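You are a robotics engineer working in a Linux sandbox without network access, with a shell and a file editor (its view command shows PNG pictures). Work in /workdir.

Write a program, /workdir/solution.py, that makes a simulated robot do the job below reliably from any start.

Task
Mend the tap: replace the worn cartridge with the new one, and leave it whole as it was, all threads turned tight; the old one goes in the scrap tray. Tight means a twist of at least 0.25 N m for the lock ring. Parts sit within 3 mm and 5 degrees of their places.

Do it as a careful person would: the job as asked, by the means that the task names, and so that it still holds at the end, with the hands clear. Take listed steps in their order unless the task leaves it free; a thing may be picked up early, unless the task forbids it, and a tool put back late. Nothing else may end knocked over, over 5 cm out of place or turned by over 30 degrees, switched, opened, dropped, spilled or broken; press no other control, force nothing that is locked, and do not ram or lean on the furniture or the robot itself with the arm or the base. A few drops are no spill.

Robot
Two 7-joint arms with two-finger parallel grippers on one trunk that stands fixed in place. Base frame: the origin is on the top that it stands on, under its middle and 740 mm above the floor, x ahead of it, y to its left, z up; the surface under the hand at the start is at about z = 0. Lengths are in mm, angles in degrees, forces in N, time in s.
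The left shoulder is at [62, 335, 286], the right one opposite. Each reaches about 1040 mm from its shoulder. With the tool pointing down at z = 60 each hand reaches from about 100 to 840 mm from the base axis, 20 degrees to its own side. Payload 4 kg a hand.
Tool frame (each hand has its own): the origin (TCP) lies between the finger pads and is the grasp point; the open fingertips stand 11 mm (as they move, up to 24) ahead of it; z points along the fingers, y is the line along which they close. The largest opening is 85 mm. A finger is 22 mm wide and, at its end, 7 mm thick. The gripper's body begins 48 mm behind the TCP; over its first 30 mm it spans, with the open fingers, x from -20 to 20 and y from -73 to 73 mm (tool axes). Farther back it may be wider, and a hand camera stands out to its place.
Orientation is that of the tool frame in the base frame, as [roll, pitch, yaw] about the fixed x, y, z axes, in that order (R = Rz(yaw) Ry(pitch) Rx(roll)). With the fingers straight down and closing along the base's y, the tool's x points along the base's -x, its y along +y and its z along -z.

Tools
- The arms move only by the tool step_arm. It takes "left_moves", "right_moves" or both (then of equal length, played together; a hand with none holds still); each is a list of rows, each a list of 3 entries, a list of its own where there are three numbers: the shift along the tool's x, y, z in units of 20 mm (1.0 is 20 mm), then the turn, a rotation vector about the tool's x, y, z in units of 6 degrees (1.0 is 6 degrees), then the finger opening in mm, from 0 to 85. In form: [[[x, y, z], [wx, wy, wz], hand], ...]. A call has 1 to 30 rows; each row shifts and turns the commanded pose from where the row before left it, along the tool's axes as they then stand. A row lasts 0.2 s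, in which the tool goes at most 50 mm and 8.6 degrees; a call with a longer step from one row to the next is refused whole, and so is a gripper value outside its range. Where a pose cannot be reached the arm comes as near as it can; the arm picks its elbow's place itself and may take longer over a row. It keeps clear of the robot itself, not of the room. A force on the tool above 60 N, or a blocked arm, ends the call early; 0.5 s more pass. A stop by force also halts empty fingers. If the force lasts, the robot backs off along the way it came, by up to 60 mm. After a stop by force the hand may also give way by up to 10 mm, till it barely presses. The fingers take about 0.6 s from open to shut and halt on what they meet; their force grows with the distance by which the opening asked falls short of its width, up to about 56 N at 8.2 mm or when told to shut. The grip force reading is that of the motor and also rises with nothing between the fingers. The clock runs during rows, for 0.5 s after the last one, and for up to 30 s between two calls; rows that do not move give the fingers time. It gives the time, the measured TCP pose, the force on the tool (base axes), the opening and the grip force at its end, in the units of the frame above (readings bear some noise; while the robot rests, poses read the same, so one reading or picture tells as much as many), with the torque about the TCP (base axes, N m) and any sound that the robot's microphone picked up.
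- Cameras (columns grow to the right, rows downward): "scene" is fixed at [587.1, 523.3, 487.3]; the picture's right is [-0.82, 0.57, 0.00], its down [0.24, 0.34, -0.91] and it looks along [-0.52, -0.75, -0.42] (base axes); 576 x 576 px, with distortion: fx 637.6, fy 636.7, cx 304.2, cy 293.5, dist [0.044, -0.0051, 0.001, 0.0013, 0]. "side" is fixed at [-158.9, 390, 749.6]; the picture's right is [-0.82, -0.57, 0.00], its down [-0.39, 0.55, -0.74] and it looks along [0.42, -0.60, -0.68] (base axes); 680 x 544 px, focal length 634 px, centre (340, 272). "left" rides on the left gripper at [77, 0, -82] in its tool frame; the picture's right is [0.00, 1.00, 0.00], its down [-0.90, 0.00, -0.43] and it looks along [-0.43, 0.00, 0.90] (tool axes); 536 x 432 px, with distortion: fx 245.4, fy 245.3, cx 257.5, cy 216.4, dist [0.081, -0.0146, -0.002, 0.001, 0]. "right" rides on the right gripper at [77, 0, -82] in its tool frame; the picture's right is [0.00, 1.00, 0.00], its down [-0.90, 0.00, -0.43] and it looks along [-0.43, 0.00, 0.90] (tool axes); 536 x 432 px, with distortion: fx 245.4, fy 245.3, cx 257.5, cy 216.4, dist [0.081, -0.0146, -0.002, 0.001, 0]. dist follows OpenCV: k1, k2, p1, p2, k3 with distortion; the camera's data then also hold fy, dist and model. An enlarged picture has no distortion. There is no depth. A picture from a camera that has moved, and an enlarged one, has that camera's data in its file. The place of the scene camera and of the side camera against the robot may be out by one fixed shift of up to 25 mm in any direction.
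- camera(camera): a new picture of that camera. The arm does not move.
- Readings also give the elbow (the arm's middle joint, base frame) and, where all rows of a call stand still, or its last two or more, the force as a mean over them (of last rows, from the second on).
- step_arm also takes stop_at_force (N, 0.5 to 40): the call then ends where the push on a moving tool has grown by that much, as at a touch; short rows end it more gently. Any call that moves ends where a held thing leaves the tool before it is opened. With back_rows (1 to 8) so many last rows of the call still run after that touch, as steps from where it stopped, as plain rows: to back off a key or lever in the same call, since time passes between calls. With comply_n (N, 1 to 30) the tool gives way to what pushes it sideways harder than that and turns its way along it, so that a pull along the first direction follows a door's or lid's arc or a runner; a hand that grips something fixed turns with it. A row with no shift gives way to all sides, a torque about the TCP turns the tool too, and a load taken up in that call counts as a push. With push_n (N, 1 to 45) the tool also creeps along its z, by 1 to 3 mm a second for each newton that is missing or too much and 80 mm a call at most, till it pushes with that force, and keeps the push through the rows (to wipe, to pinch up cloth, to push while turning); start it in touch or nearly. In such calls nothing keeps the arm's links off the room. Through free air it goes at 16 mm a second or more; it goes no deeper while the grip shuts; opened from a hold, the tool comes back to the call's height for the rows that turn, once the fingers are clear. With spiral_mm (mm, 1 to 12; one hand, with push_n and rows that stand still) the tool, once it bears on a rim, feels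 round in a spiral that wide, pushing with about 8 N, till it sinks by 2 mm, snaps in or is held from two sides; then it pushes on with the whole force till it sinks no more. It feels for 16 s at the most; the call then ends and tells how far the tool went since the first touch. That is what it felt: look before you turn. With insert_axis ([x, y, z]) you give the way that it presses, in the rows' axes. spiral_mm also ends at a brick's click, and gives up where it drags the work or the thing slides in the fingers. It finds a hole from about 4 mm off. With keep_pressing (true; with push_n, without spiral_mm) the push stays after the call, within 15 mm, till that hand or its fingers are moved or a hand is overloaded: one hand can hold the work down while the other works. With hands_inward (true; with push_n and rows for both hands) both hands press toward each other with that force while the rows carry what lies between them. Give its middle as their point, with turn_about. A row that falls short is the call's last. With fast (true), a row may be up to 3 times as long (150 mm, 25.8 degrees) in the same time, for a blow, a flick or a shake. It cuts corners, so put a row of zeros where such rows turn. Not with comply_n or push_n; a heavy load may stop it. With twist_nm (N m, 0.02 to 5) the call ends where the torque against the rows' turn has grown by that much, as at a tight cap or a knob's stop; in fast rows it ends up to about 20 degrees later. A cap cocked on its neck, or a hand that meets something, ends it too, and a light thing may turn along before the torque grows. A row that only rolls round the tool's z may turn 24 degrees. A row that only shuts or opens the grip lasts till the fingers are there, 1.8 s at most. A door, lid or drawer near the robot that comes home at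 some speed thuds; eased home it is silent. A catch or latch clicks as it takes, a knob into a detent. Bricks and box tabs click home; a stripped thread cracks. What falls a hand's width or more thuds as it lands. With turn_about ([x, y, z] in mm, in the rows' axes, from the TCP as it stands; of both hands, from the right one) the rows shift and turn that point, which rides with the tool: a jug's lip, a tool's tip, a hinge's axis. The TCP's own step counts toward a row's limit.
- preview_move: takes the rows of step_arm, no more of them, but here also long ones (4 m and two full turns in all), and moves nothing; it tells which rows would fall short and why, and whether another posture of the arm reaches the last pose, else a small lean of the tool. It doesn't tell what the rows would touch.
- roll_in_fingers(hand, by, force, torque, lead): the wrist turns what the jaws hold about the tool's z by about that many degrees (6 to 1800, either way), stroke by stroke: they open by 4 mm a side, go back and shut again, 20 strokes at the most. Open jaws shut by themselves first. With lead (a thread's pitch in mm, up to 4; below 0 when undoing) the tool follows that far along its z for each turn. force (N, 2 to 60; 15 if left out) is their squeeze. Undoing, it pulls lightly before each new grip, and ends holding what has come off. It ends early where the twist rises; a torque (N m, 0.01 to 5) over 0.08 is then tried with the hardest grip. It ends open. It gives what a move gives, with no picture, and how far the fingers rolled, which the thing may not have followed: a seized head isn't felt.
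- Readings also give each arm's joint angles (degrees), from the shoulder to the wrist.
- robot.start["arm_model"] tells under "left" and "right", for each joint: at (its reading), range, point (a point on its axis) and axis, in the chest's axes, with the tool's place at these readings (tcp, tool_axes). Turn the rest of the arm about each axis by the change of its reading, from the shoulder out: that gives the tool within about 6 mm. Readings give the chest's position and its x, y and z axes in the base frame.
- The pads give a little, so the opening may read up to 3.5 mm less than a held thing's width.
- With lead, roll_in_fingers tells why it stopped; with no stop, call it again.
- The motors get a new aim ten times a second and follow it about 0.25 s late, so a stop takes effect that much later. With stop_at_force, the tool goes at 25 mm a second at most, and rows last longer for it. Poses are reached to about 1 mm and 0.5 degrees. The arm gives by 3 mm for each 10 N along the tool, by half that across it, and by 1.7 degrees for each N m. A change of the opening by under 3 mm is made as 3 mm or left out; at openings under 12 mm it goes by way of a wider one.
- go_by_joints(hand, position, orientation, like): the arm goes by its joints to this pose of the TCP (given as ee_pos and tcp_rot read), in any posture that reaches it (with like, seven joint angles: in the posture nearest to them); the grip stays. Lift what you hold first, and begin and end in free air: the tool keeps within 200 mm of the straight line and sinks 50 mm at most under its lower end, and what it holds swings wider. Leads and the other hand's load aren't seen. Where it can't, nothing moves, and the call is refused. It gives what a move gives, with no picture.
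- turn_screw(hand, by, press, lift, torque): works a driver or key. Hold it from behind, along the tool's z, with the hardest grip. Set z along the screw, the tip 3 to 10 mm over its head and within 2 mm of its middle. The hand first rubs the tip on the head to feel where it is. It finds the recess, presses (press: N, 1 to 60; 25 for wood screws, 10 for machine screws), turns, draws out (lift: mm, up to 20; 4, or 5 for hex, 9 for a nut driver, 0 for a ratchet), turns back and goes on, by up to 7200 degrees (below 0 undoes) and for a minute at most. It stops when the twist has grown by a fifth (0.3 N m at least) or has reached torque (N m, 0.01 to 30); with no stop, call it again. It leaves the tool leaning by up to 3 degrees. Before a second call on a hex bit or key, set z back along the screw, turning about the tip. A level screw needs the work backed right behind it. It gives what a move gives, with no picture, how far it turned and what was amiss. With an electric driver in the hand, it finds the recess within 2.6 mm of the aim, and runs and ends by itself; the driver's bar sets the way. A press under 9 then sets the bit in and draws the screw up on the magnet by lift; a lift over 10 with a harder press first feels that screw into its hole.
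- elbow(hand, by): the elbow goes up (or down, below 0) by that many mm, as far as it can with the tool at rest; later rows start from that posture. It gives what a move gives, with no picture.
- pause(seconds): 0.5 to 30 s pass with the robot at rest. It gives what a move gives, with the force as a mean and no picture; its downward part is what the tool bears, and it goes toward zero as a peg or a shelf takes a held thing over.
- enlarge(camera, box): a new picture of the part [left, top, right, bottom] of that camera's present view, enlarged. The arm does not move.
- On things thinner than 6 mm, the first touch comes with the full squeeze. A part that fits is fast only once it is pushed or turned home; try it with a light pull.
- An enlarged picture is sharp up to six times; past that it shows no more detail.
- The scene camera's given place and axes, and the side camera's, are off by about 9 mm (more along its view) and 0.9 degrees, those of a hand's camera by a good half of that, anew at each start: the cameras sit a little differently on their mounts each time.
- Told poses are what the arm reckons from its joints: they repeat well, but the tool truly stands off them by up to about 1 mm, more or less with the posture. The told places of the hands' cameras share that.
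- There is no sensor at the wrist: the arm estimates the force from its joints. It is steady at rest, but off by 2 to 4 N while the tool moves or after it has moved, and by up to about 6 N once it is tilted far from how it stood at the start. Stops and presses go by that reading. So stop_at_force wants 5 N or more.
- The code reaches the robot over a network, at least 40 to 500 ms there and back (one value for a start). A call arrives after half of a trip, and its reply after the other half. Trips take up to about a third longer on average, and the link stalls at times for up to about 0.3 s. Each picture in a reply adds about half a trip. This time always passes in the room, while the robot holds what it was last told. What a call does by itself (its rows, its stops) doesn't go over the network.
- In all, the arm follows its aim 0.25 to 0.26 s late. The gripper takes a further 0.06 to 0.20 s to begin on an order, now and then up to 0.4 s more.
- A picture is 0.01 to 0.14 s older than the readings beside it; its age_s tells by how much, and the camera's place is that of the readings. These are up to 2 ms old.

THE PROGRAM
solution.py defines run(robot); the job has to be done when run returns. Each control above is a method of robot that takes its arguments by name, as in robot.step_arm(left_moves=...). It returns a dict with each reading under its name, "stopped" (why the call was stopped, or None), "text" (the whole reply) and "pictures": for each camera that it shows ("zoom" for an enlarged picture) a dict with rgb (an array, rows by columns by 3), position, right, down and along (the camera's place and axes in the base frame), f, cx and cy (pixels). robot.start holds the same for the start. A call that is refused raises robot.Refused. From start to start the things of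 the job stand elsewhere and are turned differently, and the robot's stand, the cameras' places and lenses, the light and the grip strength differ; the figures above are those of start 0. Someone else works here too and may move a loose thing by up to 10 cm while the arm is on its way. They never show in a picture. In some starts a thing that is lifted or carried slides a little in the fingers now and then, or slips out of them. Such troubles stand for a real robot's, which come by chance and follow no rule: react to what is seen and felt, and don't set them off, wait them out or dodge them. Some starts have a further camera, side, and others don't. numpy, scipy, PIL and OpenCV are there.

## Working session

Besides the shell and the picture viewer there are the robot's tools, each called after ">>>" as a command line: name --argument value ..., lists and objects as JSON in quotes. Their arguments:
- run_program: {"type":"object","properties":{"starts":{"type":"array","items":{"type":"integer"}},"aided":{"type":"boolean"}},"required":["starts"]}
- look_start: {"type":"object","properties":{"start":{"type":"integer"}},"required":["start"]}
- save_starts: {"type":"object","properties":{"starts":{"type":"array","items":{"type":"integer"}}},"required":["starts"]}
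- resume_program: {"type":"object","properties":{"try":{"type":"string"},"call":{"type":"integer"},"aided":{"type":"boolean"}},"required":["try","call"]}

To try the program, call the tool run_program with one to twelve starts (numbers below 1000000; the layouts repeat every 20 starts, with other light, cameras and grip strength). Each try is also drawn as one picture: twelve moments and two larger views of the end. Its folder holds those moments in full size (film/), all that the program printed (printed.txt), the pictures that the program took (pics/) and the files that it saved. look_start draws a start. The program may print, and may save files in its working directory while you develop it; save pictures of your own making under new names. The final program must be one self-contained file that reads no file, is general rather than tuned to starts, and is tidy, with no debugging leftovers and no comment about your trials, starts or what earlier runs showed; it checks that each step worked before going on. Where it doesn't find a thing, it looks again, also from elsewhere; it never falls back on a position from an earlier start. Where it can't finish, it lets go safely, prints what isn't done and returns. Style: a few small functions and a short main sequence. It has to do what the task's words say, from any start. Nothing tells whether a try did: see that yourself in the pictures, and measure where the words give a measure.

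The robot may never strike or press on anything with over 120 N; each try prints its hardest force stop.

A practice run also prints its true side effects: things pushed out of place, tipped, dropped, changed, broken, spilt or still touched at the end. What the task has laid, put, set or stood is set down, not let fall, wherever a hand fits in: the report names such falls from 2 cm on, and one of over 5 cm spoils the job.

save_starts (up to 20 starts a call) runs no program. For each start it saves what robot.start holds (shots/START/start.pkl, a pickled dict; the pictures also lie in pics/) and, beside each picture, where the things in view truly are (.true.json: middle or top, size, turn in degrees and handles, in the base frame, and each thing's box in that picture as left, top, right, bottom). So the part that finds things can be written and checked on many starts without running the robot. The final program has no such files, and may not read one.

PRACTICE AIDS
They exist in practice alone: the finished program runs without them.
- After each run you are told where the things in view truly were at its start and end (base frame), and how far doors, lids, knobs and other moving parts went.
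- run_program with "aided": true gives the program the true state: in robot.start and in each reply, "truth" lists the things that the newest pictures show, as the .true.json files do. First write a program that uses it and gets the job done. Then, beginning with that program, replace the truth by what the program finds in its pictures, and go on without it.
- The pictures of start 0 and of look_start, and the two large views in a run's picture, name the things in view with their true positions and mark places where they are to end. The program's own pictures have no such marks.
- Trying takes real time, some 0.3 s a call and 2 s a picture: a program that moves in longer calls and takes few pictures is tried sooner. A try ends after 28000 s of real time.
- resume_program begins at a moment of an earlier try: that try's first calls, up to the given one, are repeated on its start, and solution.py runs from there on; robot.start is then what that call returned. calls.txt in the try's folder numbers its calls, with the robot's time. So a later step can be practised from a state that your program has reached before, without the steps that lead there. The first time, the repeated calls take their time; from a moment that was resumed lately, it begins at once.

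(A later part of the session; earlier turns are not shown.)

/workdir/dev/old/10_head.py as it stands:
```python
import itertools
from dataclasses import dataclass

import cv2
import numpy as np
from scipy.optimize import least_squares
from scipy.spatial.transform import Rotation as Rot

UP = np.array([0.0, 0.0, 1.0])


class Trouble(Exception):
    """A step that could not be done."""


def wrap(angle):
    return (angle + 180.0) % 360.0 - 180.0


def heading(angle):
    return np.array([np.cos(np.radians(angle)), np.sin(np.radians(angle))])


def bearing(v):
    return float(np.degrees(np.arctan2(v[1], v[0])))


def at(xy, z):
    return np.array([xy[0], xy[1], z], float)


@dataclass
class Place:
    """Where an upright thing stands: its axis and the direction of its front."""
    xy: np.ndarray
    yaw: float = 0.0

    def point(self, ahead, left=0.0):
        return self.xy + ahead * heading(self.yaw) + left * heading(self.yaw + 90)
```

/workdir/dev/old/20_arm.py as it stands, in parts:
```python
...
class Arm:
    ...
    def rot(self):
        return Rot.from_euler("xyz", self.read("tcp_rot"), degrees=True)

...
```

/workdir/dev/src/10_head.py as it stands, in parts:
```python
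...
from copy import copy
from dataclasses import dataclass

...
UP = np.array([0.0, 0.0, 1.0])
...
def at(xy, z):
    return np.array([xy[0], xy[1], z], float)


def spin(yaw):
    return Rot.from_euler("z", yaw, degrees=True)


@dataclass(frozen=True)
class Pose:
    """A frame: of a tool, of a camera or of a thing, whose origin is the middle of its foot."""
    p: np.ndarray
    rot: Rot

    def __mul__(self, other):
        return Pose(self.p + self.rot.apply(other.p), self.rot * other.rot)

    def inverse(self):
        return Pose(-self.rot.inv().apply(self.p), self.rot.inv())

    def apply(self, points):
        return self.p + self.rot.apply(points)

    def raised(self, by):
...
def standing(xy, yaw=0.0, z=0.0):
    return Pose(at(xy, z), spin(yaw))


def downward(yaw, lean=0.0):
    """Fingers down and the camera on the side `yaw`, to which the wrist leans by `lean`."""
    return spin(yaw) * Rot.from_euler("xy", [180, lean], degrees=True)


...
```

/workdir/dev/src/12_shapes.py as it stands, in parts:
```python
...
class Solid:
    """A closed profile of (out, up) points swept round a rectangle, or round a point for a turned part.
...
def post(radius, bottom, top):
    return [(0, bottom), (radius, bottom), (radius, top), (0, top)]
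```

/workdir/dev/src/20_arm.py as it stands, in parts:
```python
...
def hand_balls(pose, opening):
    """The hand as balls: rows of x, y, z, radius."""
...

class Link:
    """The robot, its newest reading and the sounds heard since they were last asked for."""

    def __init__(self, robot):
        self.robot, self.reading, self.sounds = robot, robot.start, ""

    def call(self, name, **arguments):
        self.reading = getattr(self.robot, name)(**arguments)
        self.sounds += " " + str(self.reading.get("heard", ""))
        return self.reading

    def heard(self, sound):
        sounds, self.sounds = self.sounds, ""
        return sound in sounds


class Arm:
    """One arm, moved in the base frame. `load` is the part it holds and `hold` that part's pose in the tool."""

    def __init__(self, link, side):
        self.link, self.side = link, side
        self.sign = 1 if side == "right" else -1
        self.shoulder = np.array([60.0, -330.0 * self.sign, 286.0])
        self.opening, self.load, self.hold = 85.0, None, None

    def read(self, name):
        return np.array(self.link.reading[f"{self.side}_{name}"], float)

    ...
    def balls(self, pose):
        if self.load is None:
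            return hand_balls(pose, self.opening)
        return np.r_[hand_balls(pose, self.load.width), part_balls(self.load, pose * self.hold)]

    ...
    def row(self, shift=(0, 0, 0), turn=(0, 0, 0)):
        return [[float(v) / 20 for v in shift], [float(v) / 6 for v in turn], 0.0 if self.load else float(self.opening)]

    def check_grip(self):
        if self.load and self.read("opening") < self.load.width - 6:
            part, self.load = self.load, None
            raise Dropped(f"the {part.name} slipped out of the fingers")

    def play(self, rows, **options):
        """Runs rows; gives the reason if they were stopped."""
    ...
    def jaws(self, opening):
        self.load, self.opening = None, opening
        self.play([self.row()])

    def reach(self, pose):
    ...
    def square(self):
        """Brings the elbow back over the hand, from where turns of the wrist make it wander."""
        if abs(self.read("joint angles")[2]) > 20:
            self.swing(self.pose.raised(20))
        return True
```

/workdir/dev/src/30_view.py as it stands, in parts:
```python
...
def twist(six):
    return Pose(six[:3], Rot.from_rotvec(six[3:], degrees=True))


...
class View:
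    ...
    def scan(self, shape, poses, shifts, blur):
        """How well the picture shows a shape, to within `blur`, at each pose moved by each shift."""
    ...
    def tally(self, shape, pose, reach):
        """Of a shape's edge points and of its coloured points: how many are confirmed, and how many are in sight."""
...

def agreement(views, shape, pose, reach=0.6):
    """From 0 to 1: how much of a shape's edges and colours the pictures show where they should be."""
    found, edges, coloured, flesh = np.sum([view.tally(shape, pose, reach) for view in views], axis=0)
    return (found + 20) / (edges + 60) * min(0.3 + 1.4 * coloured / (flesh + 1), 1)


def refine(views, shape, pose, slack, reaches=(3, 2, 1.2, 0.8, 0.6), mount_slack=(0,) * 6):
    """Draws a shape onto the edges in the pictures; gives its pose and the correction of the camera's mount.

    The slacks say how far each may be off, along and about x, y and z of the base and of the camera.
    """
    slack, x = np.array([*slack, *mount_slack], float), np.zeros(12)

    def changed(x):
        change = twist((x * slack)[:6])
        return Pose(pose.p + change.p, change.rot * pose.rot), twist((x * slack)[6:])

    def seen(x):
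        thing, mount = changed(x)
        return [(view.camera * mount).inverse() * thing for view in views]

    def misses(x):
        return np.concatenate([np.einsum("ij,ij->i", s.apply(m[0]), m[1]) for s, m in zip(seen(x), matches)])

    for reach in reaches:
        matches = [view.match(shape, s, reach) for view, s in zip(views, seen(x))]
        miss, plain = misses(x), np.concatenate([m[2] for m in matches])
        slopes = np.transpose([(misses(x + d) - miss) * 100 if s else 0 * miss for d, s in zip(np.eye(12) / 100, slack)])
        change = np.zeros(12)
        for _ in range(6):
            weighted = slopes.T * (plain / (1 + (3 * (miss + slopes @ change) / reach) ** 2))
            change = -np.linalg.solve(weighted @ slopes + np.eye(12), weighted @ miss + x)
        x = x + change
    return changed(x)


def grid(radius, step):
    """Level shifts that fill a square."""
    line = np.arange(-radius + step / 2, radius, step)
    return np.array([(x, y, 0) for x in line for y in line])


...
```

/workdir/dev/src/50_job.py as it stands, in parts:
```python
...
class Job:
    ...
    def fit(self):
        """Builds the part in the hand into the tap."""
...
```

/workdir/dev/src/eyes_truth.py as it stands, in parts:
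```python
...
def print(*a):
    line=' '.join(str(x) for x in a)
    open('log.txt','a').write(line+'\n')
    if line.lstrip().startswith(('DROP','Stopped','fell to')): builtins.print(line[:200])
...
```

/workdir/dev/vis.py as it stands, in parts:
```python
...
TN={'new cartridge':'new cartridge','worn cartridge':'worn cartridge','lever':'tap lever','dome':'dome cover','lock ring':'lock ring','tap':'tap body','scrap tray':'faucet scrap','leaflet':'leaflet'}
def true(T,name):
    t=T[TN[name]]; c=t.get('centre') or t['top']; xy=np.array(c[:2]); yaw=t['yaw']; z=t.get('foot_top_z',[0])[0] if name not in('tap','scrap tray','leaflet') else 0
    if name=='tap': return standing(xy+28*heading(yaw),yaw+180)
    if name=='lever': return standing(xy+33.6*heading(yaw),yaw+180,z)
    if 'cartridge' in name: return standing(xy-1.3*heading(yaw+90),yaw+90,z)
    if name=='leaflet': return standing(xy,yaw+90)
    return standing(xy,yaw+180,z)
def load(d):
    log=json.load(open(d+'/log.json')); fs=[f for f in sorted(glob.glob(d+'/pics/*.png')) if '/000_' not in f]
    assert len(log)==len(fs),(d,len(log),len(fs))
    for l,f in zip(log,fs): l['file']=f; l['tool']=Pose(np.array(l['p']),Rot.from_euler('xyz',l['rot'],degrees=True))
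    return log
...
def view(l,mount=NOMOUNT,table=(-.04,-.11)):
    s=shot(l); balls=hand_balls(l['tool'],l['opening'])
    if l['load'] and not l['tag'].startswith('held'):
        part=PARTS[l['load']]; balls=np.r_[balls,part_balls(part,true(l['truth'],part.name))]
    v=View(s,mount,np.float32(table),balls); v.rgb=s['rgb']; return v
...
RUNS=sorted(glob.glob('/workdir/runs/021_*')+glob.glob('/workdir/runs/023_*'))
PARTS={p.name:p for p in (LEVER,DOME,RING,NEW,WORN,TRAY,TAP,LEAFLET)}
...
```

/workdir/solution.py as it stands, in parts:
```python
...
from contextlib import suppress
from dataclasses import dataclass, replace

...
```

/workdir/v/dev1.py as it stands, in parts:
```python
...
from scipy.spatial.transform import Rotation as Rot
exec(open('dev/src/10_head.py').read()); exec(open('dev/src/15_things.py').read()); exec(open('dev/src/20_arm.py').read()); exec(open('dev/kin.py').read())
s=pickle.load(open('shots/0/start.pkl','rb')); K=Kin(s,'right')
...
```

View /workdir/v/t.png

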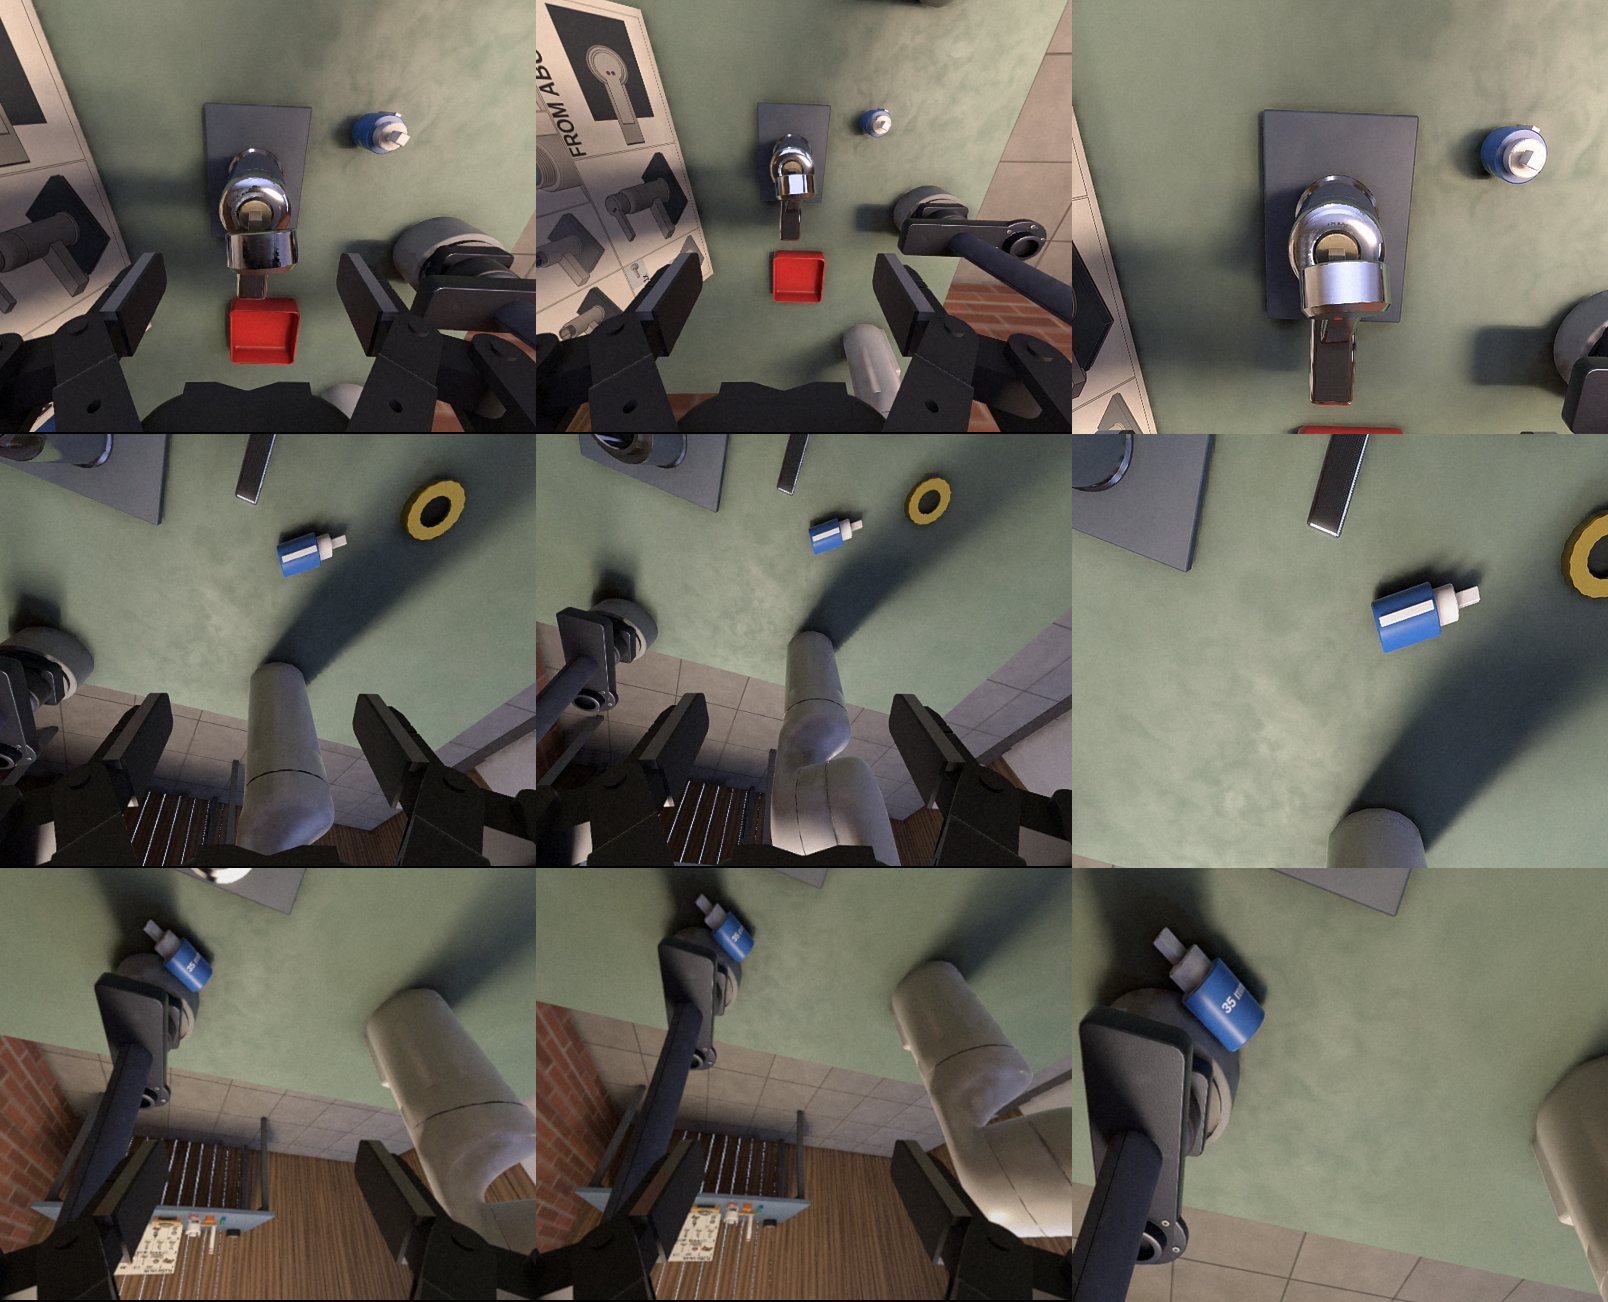

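```bash
cd /workdir; mkdir -p dev/old/src2; cp dev/src/* dev/old/src2/; cat > dev/src/15_things.py <<'E'


# ---------------------------------------------------------------- the things

def turned(roll=0.0, pitch=0.0, step=15):
    return tuple(Rot.from_euler("xyz", [roll, pitch, yaw], degrees=True) for yaw in range(0, 360, step))


@dataclass(frozen=True, eq=False)
class Thing:
    """Its origin is the middle of its foot; its x axis points to the spout, the handle or the rib.

    `blocks` enclose it; each is x, y, half length, half width, rounding, bottom, top.
    `shape` is what it looks like, `rests` are the ways in which it can lie, `waist` is the height of its middle.
    """
    name: str
    blocks: tuple
    shape: tuple = ()
    rests: tuple = turned()
    waist: float = 15.0

    def middle(self, pose):
        return pose.apply(self.waist * UP)

    def resting(self, xy, rot):
        """Its pose on the table with its middle over a point."""
        lowest = min(rot.apply(solid.edges[:, 0])[:, 2].min() for solid in self.shape)
        return Pose(at(xy - rot.apply(self.waist * UP)[:2], -lowest if tilt_of(rot) > 1 else 0), rot)


@dataclass(frozen=True, eq=False)
class Part(Thing):
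    width: float = 0.0      # between the fingers
    tips: float = 0.0       # height of the fingertips over its foot when it is held
    seat: float = 0.0       # height of its foot in the tap
    front: float = 0.0      # direction of its x axis in the tap
    turns: tuple = ()       # sides on which the camera may be when it is held
    spans: tuple = ()       # where to grip it when it has toppled: height, slope of the closing line, width


def cartridge(name, colour):
    return Part(name, ((0, 0, 0, 0, 20, 0, 21), (0, 0, 0, 0, 20, 21, 42), (0, 0, 0, 0, 12, 42, 71)),
                (Solid([(0, 1), (17.35, 1), (17.5, 40.2), (16.7, 41), (0, 41)], colour),
                 Solid([(0, 41), (12, 41), (12, 54.2), (11.2, 55), (0, 55)]),
                 Solid(post(0.8, 55, 70.7), half=(3.65, 3.65), step=1),
                 Solid(post(0.6, 4, 39), half=(1.5, 2.6), middle=(17.9, 0), step=0.7)),
                turned() + turned(0, 90), waist=30, width=10, tips=56.5, seat=70, front=-90,
                turns=(0, 90, 270, 180), spans=((24, 0, 36), (36, 90, 70), (36, -90, 70)))


ANY_SIDE = tuple(range(0, 360, 30))
ROUND_RESTS = turned(step=360) + turned(180, step=360) + turned(90)
TRUNK = Thing("trunk", ((0, 0, 0, 0, 57, 0, 50), (-22, 0, 92, 24, 10, 0, 118),
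                        (60, 330, 0, 0, 52, 0, 330), (60, -330, 0, 0, 52, 0, 330),
                        *((-0.27 * (z - 110), 0, 0, 0, 24, z - 25, z + 25) for z in range(135, 800, 50))))
TAP = Thing("tap", ((5, 0, 77, 54, 0, 0, 18), (0, 0, 0, 0, 30, 0, 110), (64, 0, 64, 17, 0, 45, 92)),
            (Solid([(0, 0), (1.5, 0), (1.5, 16.5), (0.01, 18), (0, 18)], "grey", (75.5, 52.5), (5, 0), step=4),
             Solid([(0, 18), (31, 18), (31, 20.7), (28, 21.7), (28, 97.8), (22, 99.3), (22, 110.6), (18.7, 110.6),
                    (18.7, 70), (0, 70)]),
             Solid(post(1, 62, 79.5), half=(47.5, 14.3), middle=(73.5, 0), slope=0.21, step=4)), turned(step=12))
TRAY = Thing("scrap tray", ((0, 0, 55, 55, 0, 0, 30),),
             (Solid([(0, 0), (10, 0), (10, 29), (7, 29), (7, 4), (0, 4)], "red", (45, 40), step=4),), turned()[:12])
LEAFLET = Thing("leaflet", tuple((0.28 * z, 0, 97 - 0.28 * z, 211, 0, z, z + 22) for z in range(0, 264, 22)),
                (Solid(post(1, 130, 134), "grey", (75, 209.5), (-20.5, 0), slope=1.73, step=12),),
                tuple(spin(yaw) for yaw in range(-42, 43, 6)))
LEVER = Part("lever", ((0, 0, 0, 0, 24, 0, 27), *((x, 0, 0, 0, 14, 15, 38) for x in (35, 57, 79))),
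             (Solid([(0, 1), (24, 1), (24, 18), (21, 25.2), (0, 25.2)], "grey"),
              Solid(post(1, 22, 29.7), "grey", (36, 8.55), (53.7, 0), slope=0.13),
              *(Solid(post(2.65, 24.5, 25.8), middle=(9, y), step=1) for y in (4, -4))),
             turned() + turned(180, -8), waist=12, width=48, tips=2.0, seat=125,
             turns=(180, 0, 150, 210, 30, 330), spans=((11, 0, 48),))
DOME = Part("dome", ((0, 0, 0, 0, 28, 0, 24),),
            (Solid([(26, -0.9), (28, -0.9), (28, 12), (27.3, 20.2), (24.8, 22.3), (21, 23.7), (13.9, 24.3),
                    (13.9, 19.3), (26, 18.3)], "grey"),),
            ROUND_RESTS, waist=12, width=56, tips=3.0, seat=98, turns=ANY_SIDE, spans=((10, 0, 56),))
RING = Part("lock ring", ((0, 0, 0, 0, 25, 0, 15),),
            (Solid([(22, -0.5), (25.15, -0.5), (25.15, 13.6), (24.5, 15), (13.3, 15), (13.3, 11), (22, 11)], "brass"),),
            ROUND_RESTS, waist=7, width=50, tips=2.0, seat=100, turns=ANY_SIDE, spans=((7, 0, 50),))
NEW, WORN = cartridge("new cartridge", "blue"), cartridge("worn cartridge", "tan")


def gaps(balls, thing, pose):
    """How far each ball (x, y, z, radius) is from a thing."""
    b = np.array(thing.blocks, float)[:, None, :]
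    local = pose.inverse().apply(balls[:, :3])
    flat = np.linalg.norm(np.maximum(np.abs(local[:, :2] - b[..., :2]) - b[..., 2:4], 0), axis=-1) - b[..., 4]
    high = np.maximum(b[..., 5] - local[:, 2], local[:, 2] - b[..., 6])
    return np.hypot(np.maximum(flat, 0), np.maximum(high, 0)).min(axis=0) - balls[:, 3]


def part_balls(part, pose):
    b = np.array(part.blocks, float)
    return np.c_[pose.apply(np.c_[b[:, :2], b[:, 5:].mean(axis=1)]), np.hypot(b[:, 4], (b[:, 6] - b[:, 5]) / 2)]


def apart(balls, others):
    return (np.linalg.norm(balls[:, None, :3] - others[:, :3], axis=-1) - balls[:, 3:] - others[:, 3]).min()
E
python3 - <<'E'
p='dev/src/10_head.py'; s=open(p).read()
s=s.replace("from dataclasses import dataclass","from dataclasses import dataclass, replace")
s=s.replace('''def downward(''','''def tilt_of(rot):
    return np.degrees(np.arccos(np.clip(rot.apply(UP)[2], -1, 1)))


def levelled(pose):
    """A measured pose that is all but upright, or all but on the table, made exactly so."""
    return pose if tilt_of(pose.rot) > 7 else standing(pose.p, pose.yaw, pose.p[2] * (pose.p[2] > 8))


def downward(''')
open(p,'w').write(s)

p='dev/src/20_arm.py'; s=open(p).read()
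s=s.replace('''class Link:''','''@dataclass(frozen=True)
class Grip:
    """A way to hold a part: the tool's pose in the part's frame, and the width between the fingers."""
    part: Part
    tool: Pose
    width: float

    @property
    def opening(self):
        return min(self.width + 24.0, 85.0)


class Link:''')
s=s.replace('''`load` is the part it holds and `hold` that part's pose in the tool."""''','''`grip` is how it holds a part, or None."""''')
s=s.replace("self.opening, self.load, self.hold = 85.0, None, None","self.opening, self.grip = 85.0, None")
s=s.replace('''        if self.load is None:
            return hand_balls(pose, self.opening)
        return np.r_[hand_balls(pose, self.load.width), part_balls(self.load, pose * self.hold)]''','''        if self.grip is None:
            return hand_balls(pose, self.opening)
        return np.r_[hand_balls(pose, self.grip.width), part_balls(self.grip.part, pose * self.grip.tool.inverse())]''')
s=s.replace("0.0 if self.load else","0.0 if self.grip else")
s=s.replace('''        if self.load and self.read("opening") < self.load.width - 6:
            part, self.load = self.load, None''','''        if self.grip and self.read("opening") < self.grip.width - 6:
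            part, self.grip = self.grip.part, None''')
s=s.replace('''        self.load, self.opening = None, opening
        self.play([self.row()])
''','''        self.grip, self.opening = None, opening
        self.play([self.row()])

    def clasp(self, grip):
        """Shuts the fingers; tells whether they hold something of the right width."""
        self.jaws(0)
        if abs(self.read("opening") - grip.width) < 3.5:
            self.grip = grip
        else:
            self.jaws(grip.opening)
        return self.grip is not None
''')
open(p,'w').write(s)

p='dev/src/30_view.py'; s=open(p).read()
i=s.index('def agreement'); j=s.index('def refine')
s=s[:i]+'''@dataclass(frozen=True)
class Fit:
    """A pose for a shape: `share` (0 to 1) of what should show does, `weight` is the evidence in all."""
    pose: Pose
    share: float
    weight: float


def judge(views, shape, pose, reach):
    found, edges, coloured, flesh = np.sum([view.tally(shape, pose, reach) for view in views], axis=0)
    found *= min(0.3 + 2 * coloured / (flesh + 1), 1)
    return Fit(pose, found / max(edges, 40), found - 0.4 * edges)


'''+s[j:]
i=s.index('def grid')
s=s[:i]+'''def grid(radius, step, heights=(0,)):
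    """Shifts that fill a square."""
    line = np.arange(-radius + step / 2, radius, step)
    return np.array([(x, y, z) for x in line for y in line for z in heights])


def locate(views, shape, poses, shifts, step, slack, count=6, allowed=None):
    """Tries every pose with every shift and refines the likeliest few; gives their fits, the best first."""
    scores = sum(view.scan(shape, poses, shifts, 0.75 * step) for view in views)
    if allowed:
        scores[~allowed] = -1
    reaches, fits = step * np.array([1.5, 1.2, 0.9, 0.6, 0.4, 0.3]), []
    for i in np.argsort(-scores.max(axis=1))[:count]:
        pose = refine(views, shape, Pose(poses[i].p + shifts[scores[i].argmax()], poses[i].rot), slack, reaches)[0]
        fits.append(judge(views, shape, pose, reaches[-1]))
    return sorted(fits, key=lambda fit: -fit.weight)
'''
open(p,'w').write(s)
E
cat > v/d1.py <<'E'
# coarse search in whole pictures
import sys; sys.path.insert(0,'/workdir/dev')
from vis import *
C=pickle.load(open('v/cal.pkl','rb'))
for d in RUNS[int(sys.argv[1])::2]:
    log=load(d); m=twist(C[d][0]); ref=C[d][1]
    jobs=[(NEW,log[:3],log[3]['truth'],[(x,y) for x in (50,250,450) for y in (-500,-300,-100,100,300)],5),(TRAY,log[:3],log[3]['truth'],[(x,y) for x in (50,250,450) for y in (-500,-300,-100,100,300)],10)]
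    for i,l in enumerate(log):
        if l['tag'].startswith('search_') or l['tag']=='drop1':
            th=PARTS[l['tag'][7:]] if l['tag']!='drop1' else PARTS[[k for k in log[:i] if k['tag'].startswith('table_')][-1]['tag'][6:]] if any(k['tag'].startswith('table_') for k in log[:i]) else LEVER
            jobs.append((th,[l],log[i+1]['truth'],[l['tool'].p[:2]+s[:2] for s in grid(200,200)],5))
    for th,ls,T,tiles,step in jobs:
        t=time.time(); V=[view(l,m,ref) for l in ls]; c=np.array(T[TN[th.name]].get('centre') or T[TN[th.name]]['top'])
        if th is LEVER: c=true(T,'lever').p
        rests=th.rests if len(ls)==1 or th is TRAY else th.rests[:1]
        f=locate(V,th.shape,[th.resting(np.array(xy,float),r) for xy in tiles for r in rests],grid(100,step),step,(5,5,0,0,0,8),8)
        print(d[-3:],ls[0]['tag'],th.name,*[f'{np.linalg.norm((th.middle(x.pose)-c)[:2]):.0f}/{tilt_of(x.pose.rot):.0f}:{x.share:.2f},{x.weight:.0f}' for x in f[:5]],round(time.time()-t,1))
E
export OMP_NUM_THREADS=1 OPENBLAS_NUM_THREADS=1; python3 v/d1.py 0 > v/a.txt & python3 v/d1.py 1 > v/b.txt; wait; cat v/a.txt v/b.txt | sort -k2,3 -s
```

```text
100 V new cartridge 1/0:0.41,11 257/0:0.08,-217 418/0:0.08,-290 348/0:0.06,-309 367/0:0.08,-312 1.2
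102 V new cartridge 10/0:0.27,-106 641/0:0.07,-258 468/0:0.05,-312 474/0:0.06,-314 435/0:0.07,-316 1.3
104 V new cartridge 3/0:0.38,-16 16/0:0.19,-212 271/0:0.06,-322 186/0:0.07,-337 601/0:0.05,-338 1.3
106 V new cartridge 2/0:0.43,29 10/0:0.20,-201 389/0:0.06,-258 359/0:0.05,-285 254/0:0.07,-312 1.3
108 V new cartridge 3/0:0.48,84 220/0:0.07,-259 153/0:0.11,-293 344/0:0.07,-306 364/0:0.08,-316 1.7
112 V new cartridge 3/0:0.40,2 692/0:0.17,-64 688/0:0.16,-158 134/0:0.16,-245 388/0:0.07,-302 1.0
109 V new cartridge 2/0:0.30,-101 542/0:0.07,-198 217/0:0.10,-263 344/0:0.06,-315 419/0:0.05,-328 1.3
113 V new cartridge 1/0:0.40,3 539/0:0.10,-122 465/0:0.06,-205 155/0:0.07,-275 334/0:0.07,-285 1.2
116 V new cartridge 1/0:0.45,49 583/0:0.08,-195 421/0:0.08,-304 292/0:0.10,-315 271/0:0.09,-318 1.1
118 V new cartridge 3/0:0.44,44 379/0:0.11,-216 284/0:0.11,-293 393/0:0.06,-314 454/0:0.06,-323 1.2
120 V new cartridge 2/0:0.45,55 412/0:0.07,-297 386/0:0.07,-316 146/0:0.08,-319 346/0:0.05,-324 1.1
130 V new cartridge 3/0:0.38,-18 156/0:0.09,-278 434/0:0.07,-308 163/0:0.07,-325 400/0:0.06,-325 1.2
101 V new cartridge 2/0:0.38,-15 9/0:0.26,-132 448/0:0.08,-197 241/0:0.07,-306 326/0:0.07,-313 1.4
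103 V new cartridge 2/0:0.47,78 679/0:0.11,-104 218/0:0.06,-217 467/0:0.05,-303 295/0:0.06,-319 1.4
105 V new cartridge 5/0:0.37,-34 5/0:0.33,-73 275/0:0.09,-308 468/0:0.07,-311 250/0:0.06,-313 1.8
107 V new cartridge 4/0:0.39,-12 358/0:0.08,-224 193/0:0.12,-287 390/0:0.07,-316 419/0:0.05,-321 1.3
110 V new cartridge 2/0:0.41,14 405/0:0.11,-121 186/0:0.13,-271 165/0:0.08,-276 419/0:0.06,-307 1.2
115 V new cartridge 2/0:0.47,67 142/0:0.11,-293 311/0:0.05,-303 222/0:0.07,-313 127/0:0.07,-322 1.2
111 V new cartridge 1/0:0.43,33 9/0:0.19,-218 213/0:0.12,-283 288/0:0.06,-304 333/0:0.07,-313 1.5
114 V new cartridge 2/0:0.43,25 379/0:0.06,-197 413/0:0.06,-331 171/0:0.06,-336 147/0:0.05,-345 1.2
117 V new cartridge 1/0:0.46,67 350/0:0.06,-285 279/0:0.05,-320 233/0:0.07,-321 267/0:0.08,-326 1.4
119 V new cartridge 0/0:0.37,-33 121/0:0.11,-295 362/0:0.07,-306 491/0:0.05,-320 326/0:0.07,-323 1.1
122 V new cartridge 4/0:0.34,-56 15/0:0.28,-110 235/0:0.14,-263 485/0:0.06,-314 493/0:0.05,-314 1.1
135 V new cartridge 1/0:0.50,96 308/0:0.05,-285 127/0:0.09,-311 223/0:0.07,-317 143/0:0.08,-328 1.3
100 V scrap tray 1/0:0.75,288 1/0:0.74,285 7/0:0.58,153 7/0:0.58,151 7/0:0.57,144 2.1
102 V scrap tray 4/0:0.61,166 3/0:0.61,163 3/0:0.59,146 2/0:0.54,115 3/0:0.54,112 1.6
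104 V scrap tray 2/0:0.65,196 2/0:0.64,189 2/0:0.61,169 2/0:0.61,168 8/0:0.54,114 1.8
106 V scrap tray 2/0:0.64,146 2/0:0.63,140 8/0:0.56,102 8/0:0.54,94 7/0:0.51,73 1.6
108 V scrap tray 1/0:0.75,297 1/0:0.74,288 2/0:0.71,261 6/0:0.57,144 6/0:0.56,137 2.0
112 V scrap tray 3/0:0.74,281 4/0:0.65,204 8/0:0.61,172 8/0:0.58,151 7/0:0.52,100 1.6
109 V scrap tray 2/0:0.69,224 2/0:0.68,212 1/0:0.68,211 1/0:0.67,210 8/0:0.43,27 1.9
113 V scrap tray 2/0:0.70,131 7/0:0.56,74 6/0:0.54,61 8/0:0.50,43 273/0:0.11,-250 1.5
116 V scrap tray 3/0:0.68,189 3/0:0.67,186 3/0:0.67,185 8/0:0.62,155 9/0:0.61,151 1.5
118 V scrap tray 3/0:0.66,212 3/0:0.66,209 3/0:0.64,200 3/0:0.64,199 3/0:0.64,193 1.5
120 V scrap tray 3/0:0.78,315 3/0:0.76,299 7/0:0.56,132 8/0:0.54,114 3/0:0.50,80 1.2
130 V scrap tray 5/0:0.74,286 5/0:0.74,280 10/0:0.62,187 10/0:0.60,164 9/0:0.59,163 1.3
101 V scrap tray 5/0:0.67,118 8/0:0.60,91 10/0:0.53,56 10/0:0.52,52 215/0:0.10,-249 2.2
103 V scrap tray 3/0:0.66,117 10/0:0.52,56 6/0:0.38,-10 9/0:0.36,-17 271/0:0.10,-253 1.8
105 V scrap tray 2/0:0.75,295 2/0:0.74,288 2/0:0.74,288 6/0:0.53,113 4/0:0.51,94 1.9
107 V scrap tray 2/0:0.64,205 2/0:0.64,200 2/0:0.60,168 7/0:0.48,64 7/0:0.47,62 1.7
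110 V scrap tray 2/0:0.75,293 2/0:0.75,291 1/0:0.74,280 2/0:0.72,270 6/0:0.57,140 1.5
115 V scrap tray 5/0:0.61,101 5/0:0.59,90 10/0:0.52,57 14/0:0.34,-28 274/0:0.11,-248 1.5
111 V scrap tray 5/0:0.63,144 5/0:0.63,142 7/0:0.57,109 9/0:0.53,88 9/0:0.52,84 1.7
114 V scrap tray 5/0:0.60,123 6/0:0.60,122 6/0:0.60,120 10/0:0.52,78 10/0:0.52,74 1.6
117 V scrap tray 1/0:0.70,226 1/0:0.70,225 2/0:0.66,194 12/0:0.53,97 5/0:0.52,88 1.5
119 V scrap tray 0/0:0.76,301 1/0:0.75,291 1/0:0.74,285 3/0:0.62,180 6/0:0.58,150 1.5
122 V scrap tray 4/0:0.55,125 4/0:0.54,117 4/0:0.54,114 4/0:0.53,110 5/0:0.53,106 1.3
135 V scrap tray 3/0:0.62,116 4/0:0.62,116 4/0:0.61,112 8/0:0.47,39 7/0:0.36,-21 1.3
100 drop1 lever 14/172:0.44,7 207/172:0.42,5 55/172:0.39,-3 210/172:0.34,-14 247/172:0.33,-16 1.7
102 drop1 lever 2/0:0.71,94 2/0:0.70,93 2/172:0.71,66 6/172:0.60,42 9/172:0.57,34 1.6
114 drop1 lock ring 1/0:0.95,121 2/180:0.67,76 20/90:0.27,-16 20/90:0.27,-17 21/90:0.27,-19 0.7
120 drop1 new cartridge 1/0:0.55,47 2/0:0.49,29 2/0:0.47,25 2/0:0.45,18 2/0:0.44,12 1.2
117 drop1 new cartridge 6/90:0.74,67 6/90:0.42,4 6/90:0.40,1 20/0:0.24,-50 20/0:0.23,-54 1.1
122 drop1 new cartridge 8/90:0.72,76 8/90:0.72,75 8/90:0.43,6 25/90:0.42,3 20/90:0.27,-25 1.5
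135 search_dome dome 1/0:0.75,72 302/0:0.63,47 308/90:0.51,28 313/180:0.48,23 181/90:0.45,13 0.6
109 search_lever lever 1/0:0.74,105 2/172:0.81,84 1/0:0.46,17 194/172:0.42,4 285/172:0.41,1 1.8
118 search_lever lever 1/0:0.73,99 4/172:0.60,40 116/0:0.50,29 114/172:0.45,11 135/172:0.43,7 1.5
105 search_lever lever 1/172:0.65,43 4/0:0.55,39 109/172:0.51,23 128/172:0.44,7 126/172:0.42,5 1.9
107 search_lever lever 1/0:0.64,73 1/172:0.74,70 1/0:0.50,30 92/172:0.42,3 2/172:0.40,-1 1.5
```

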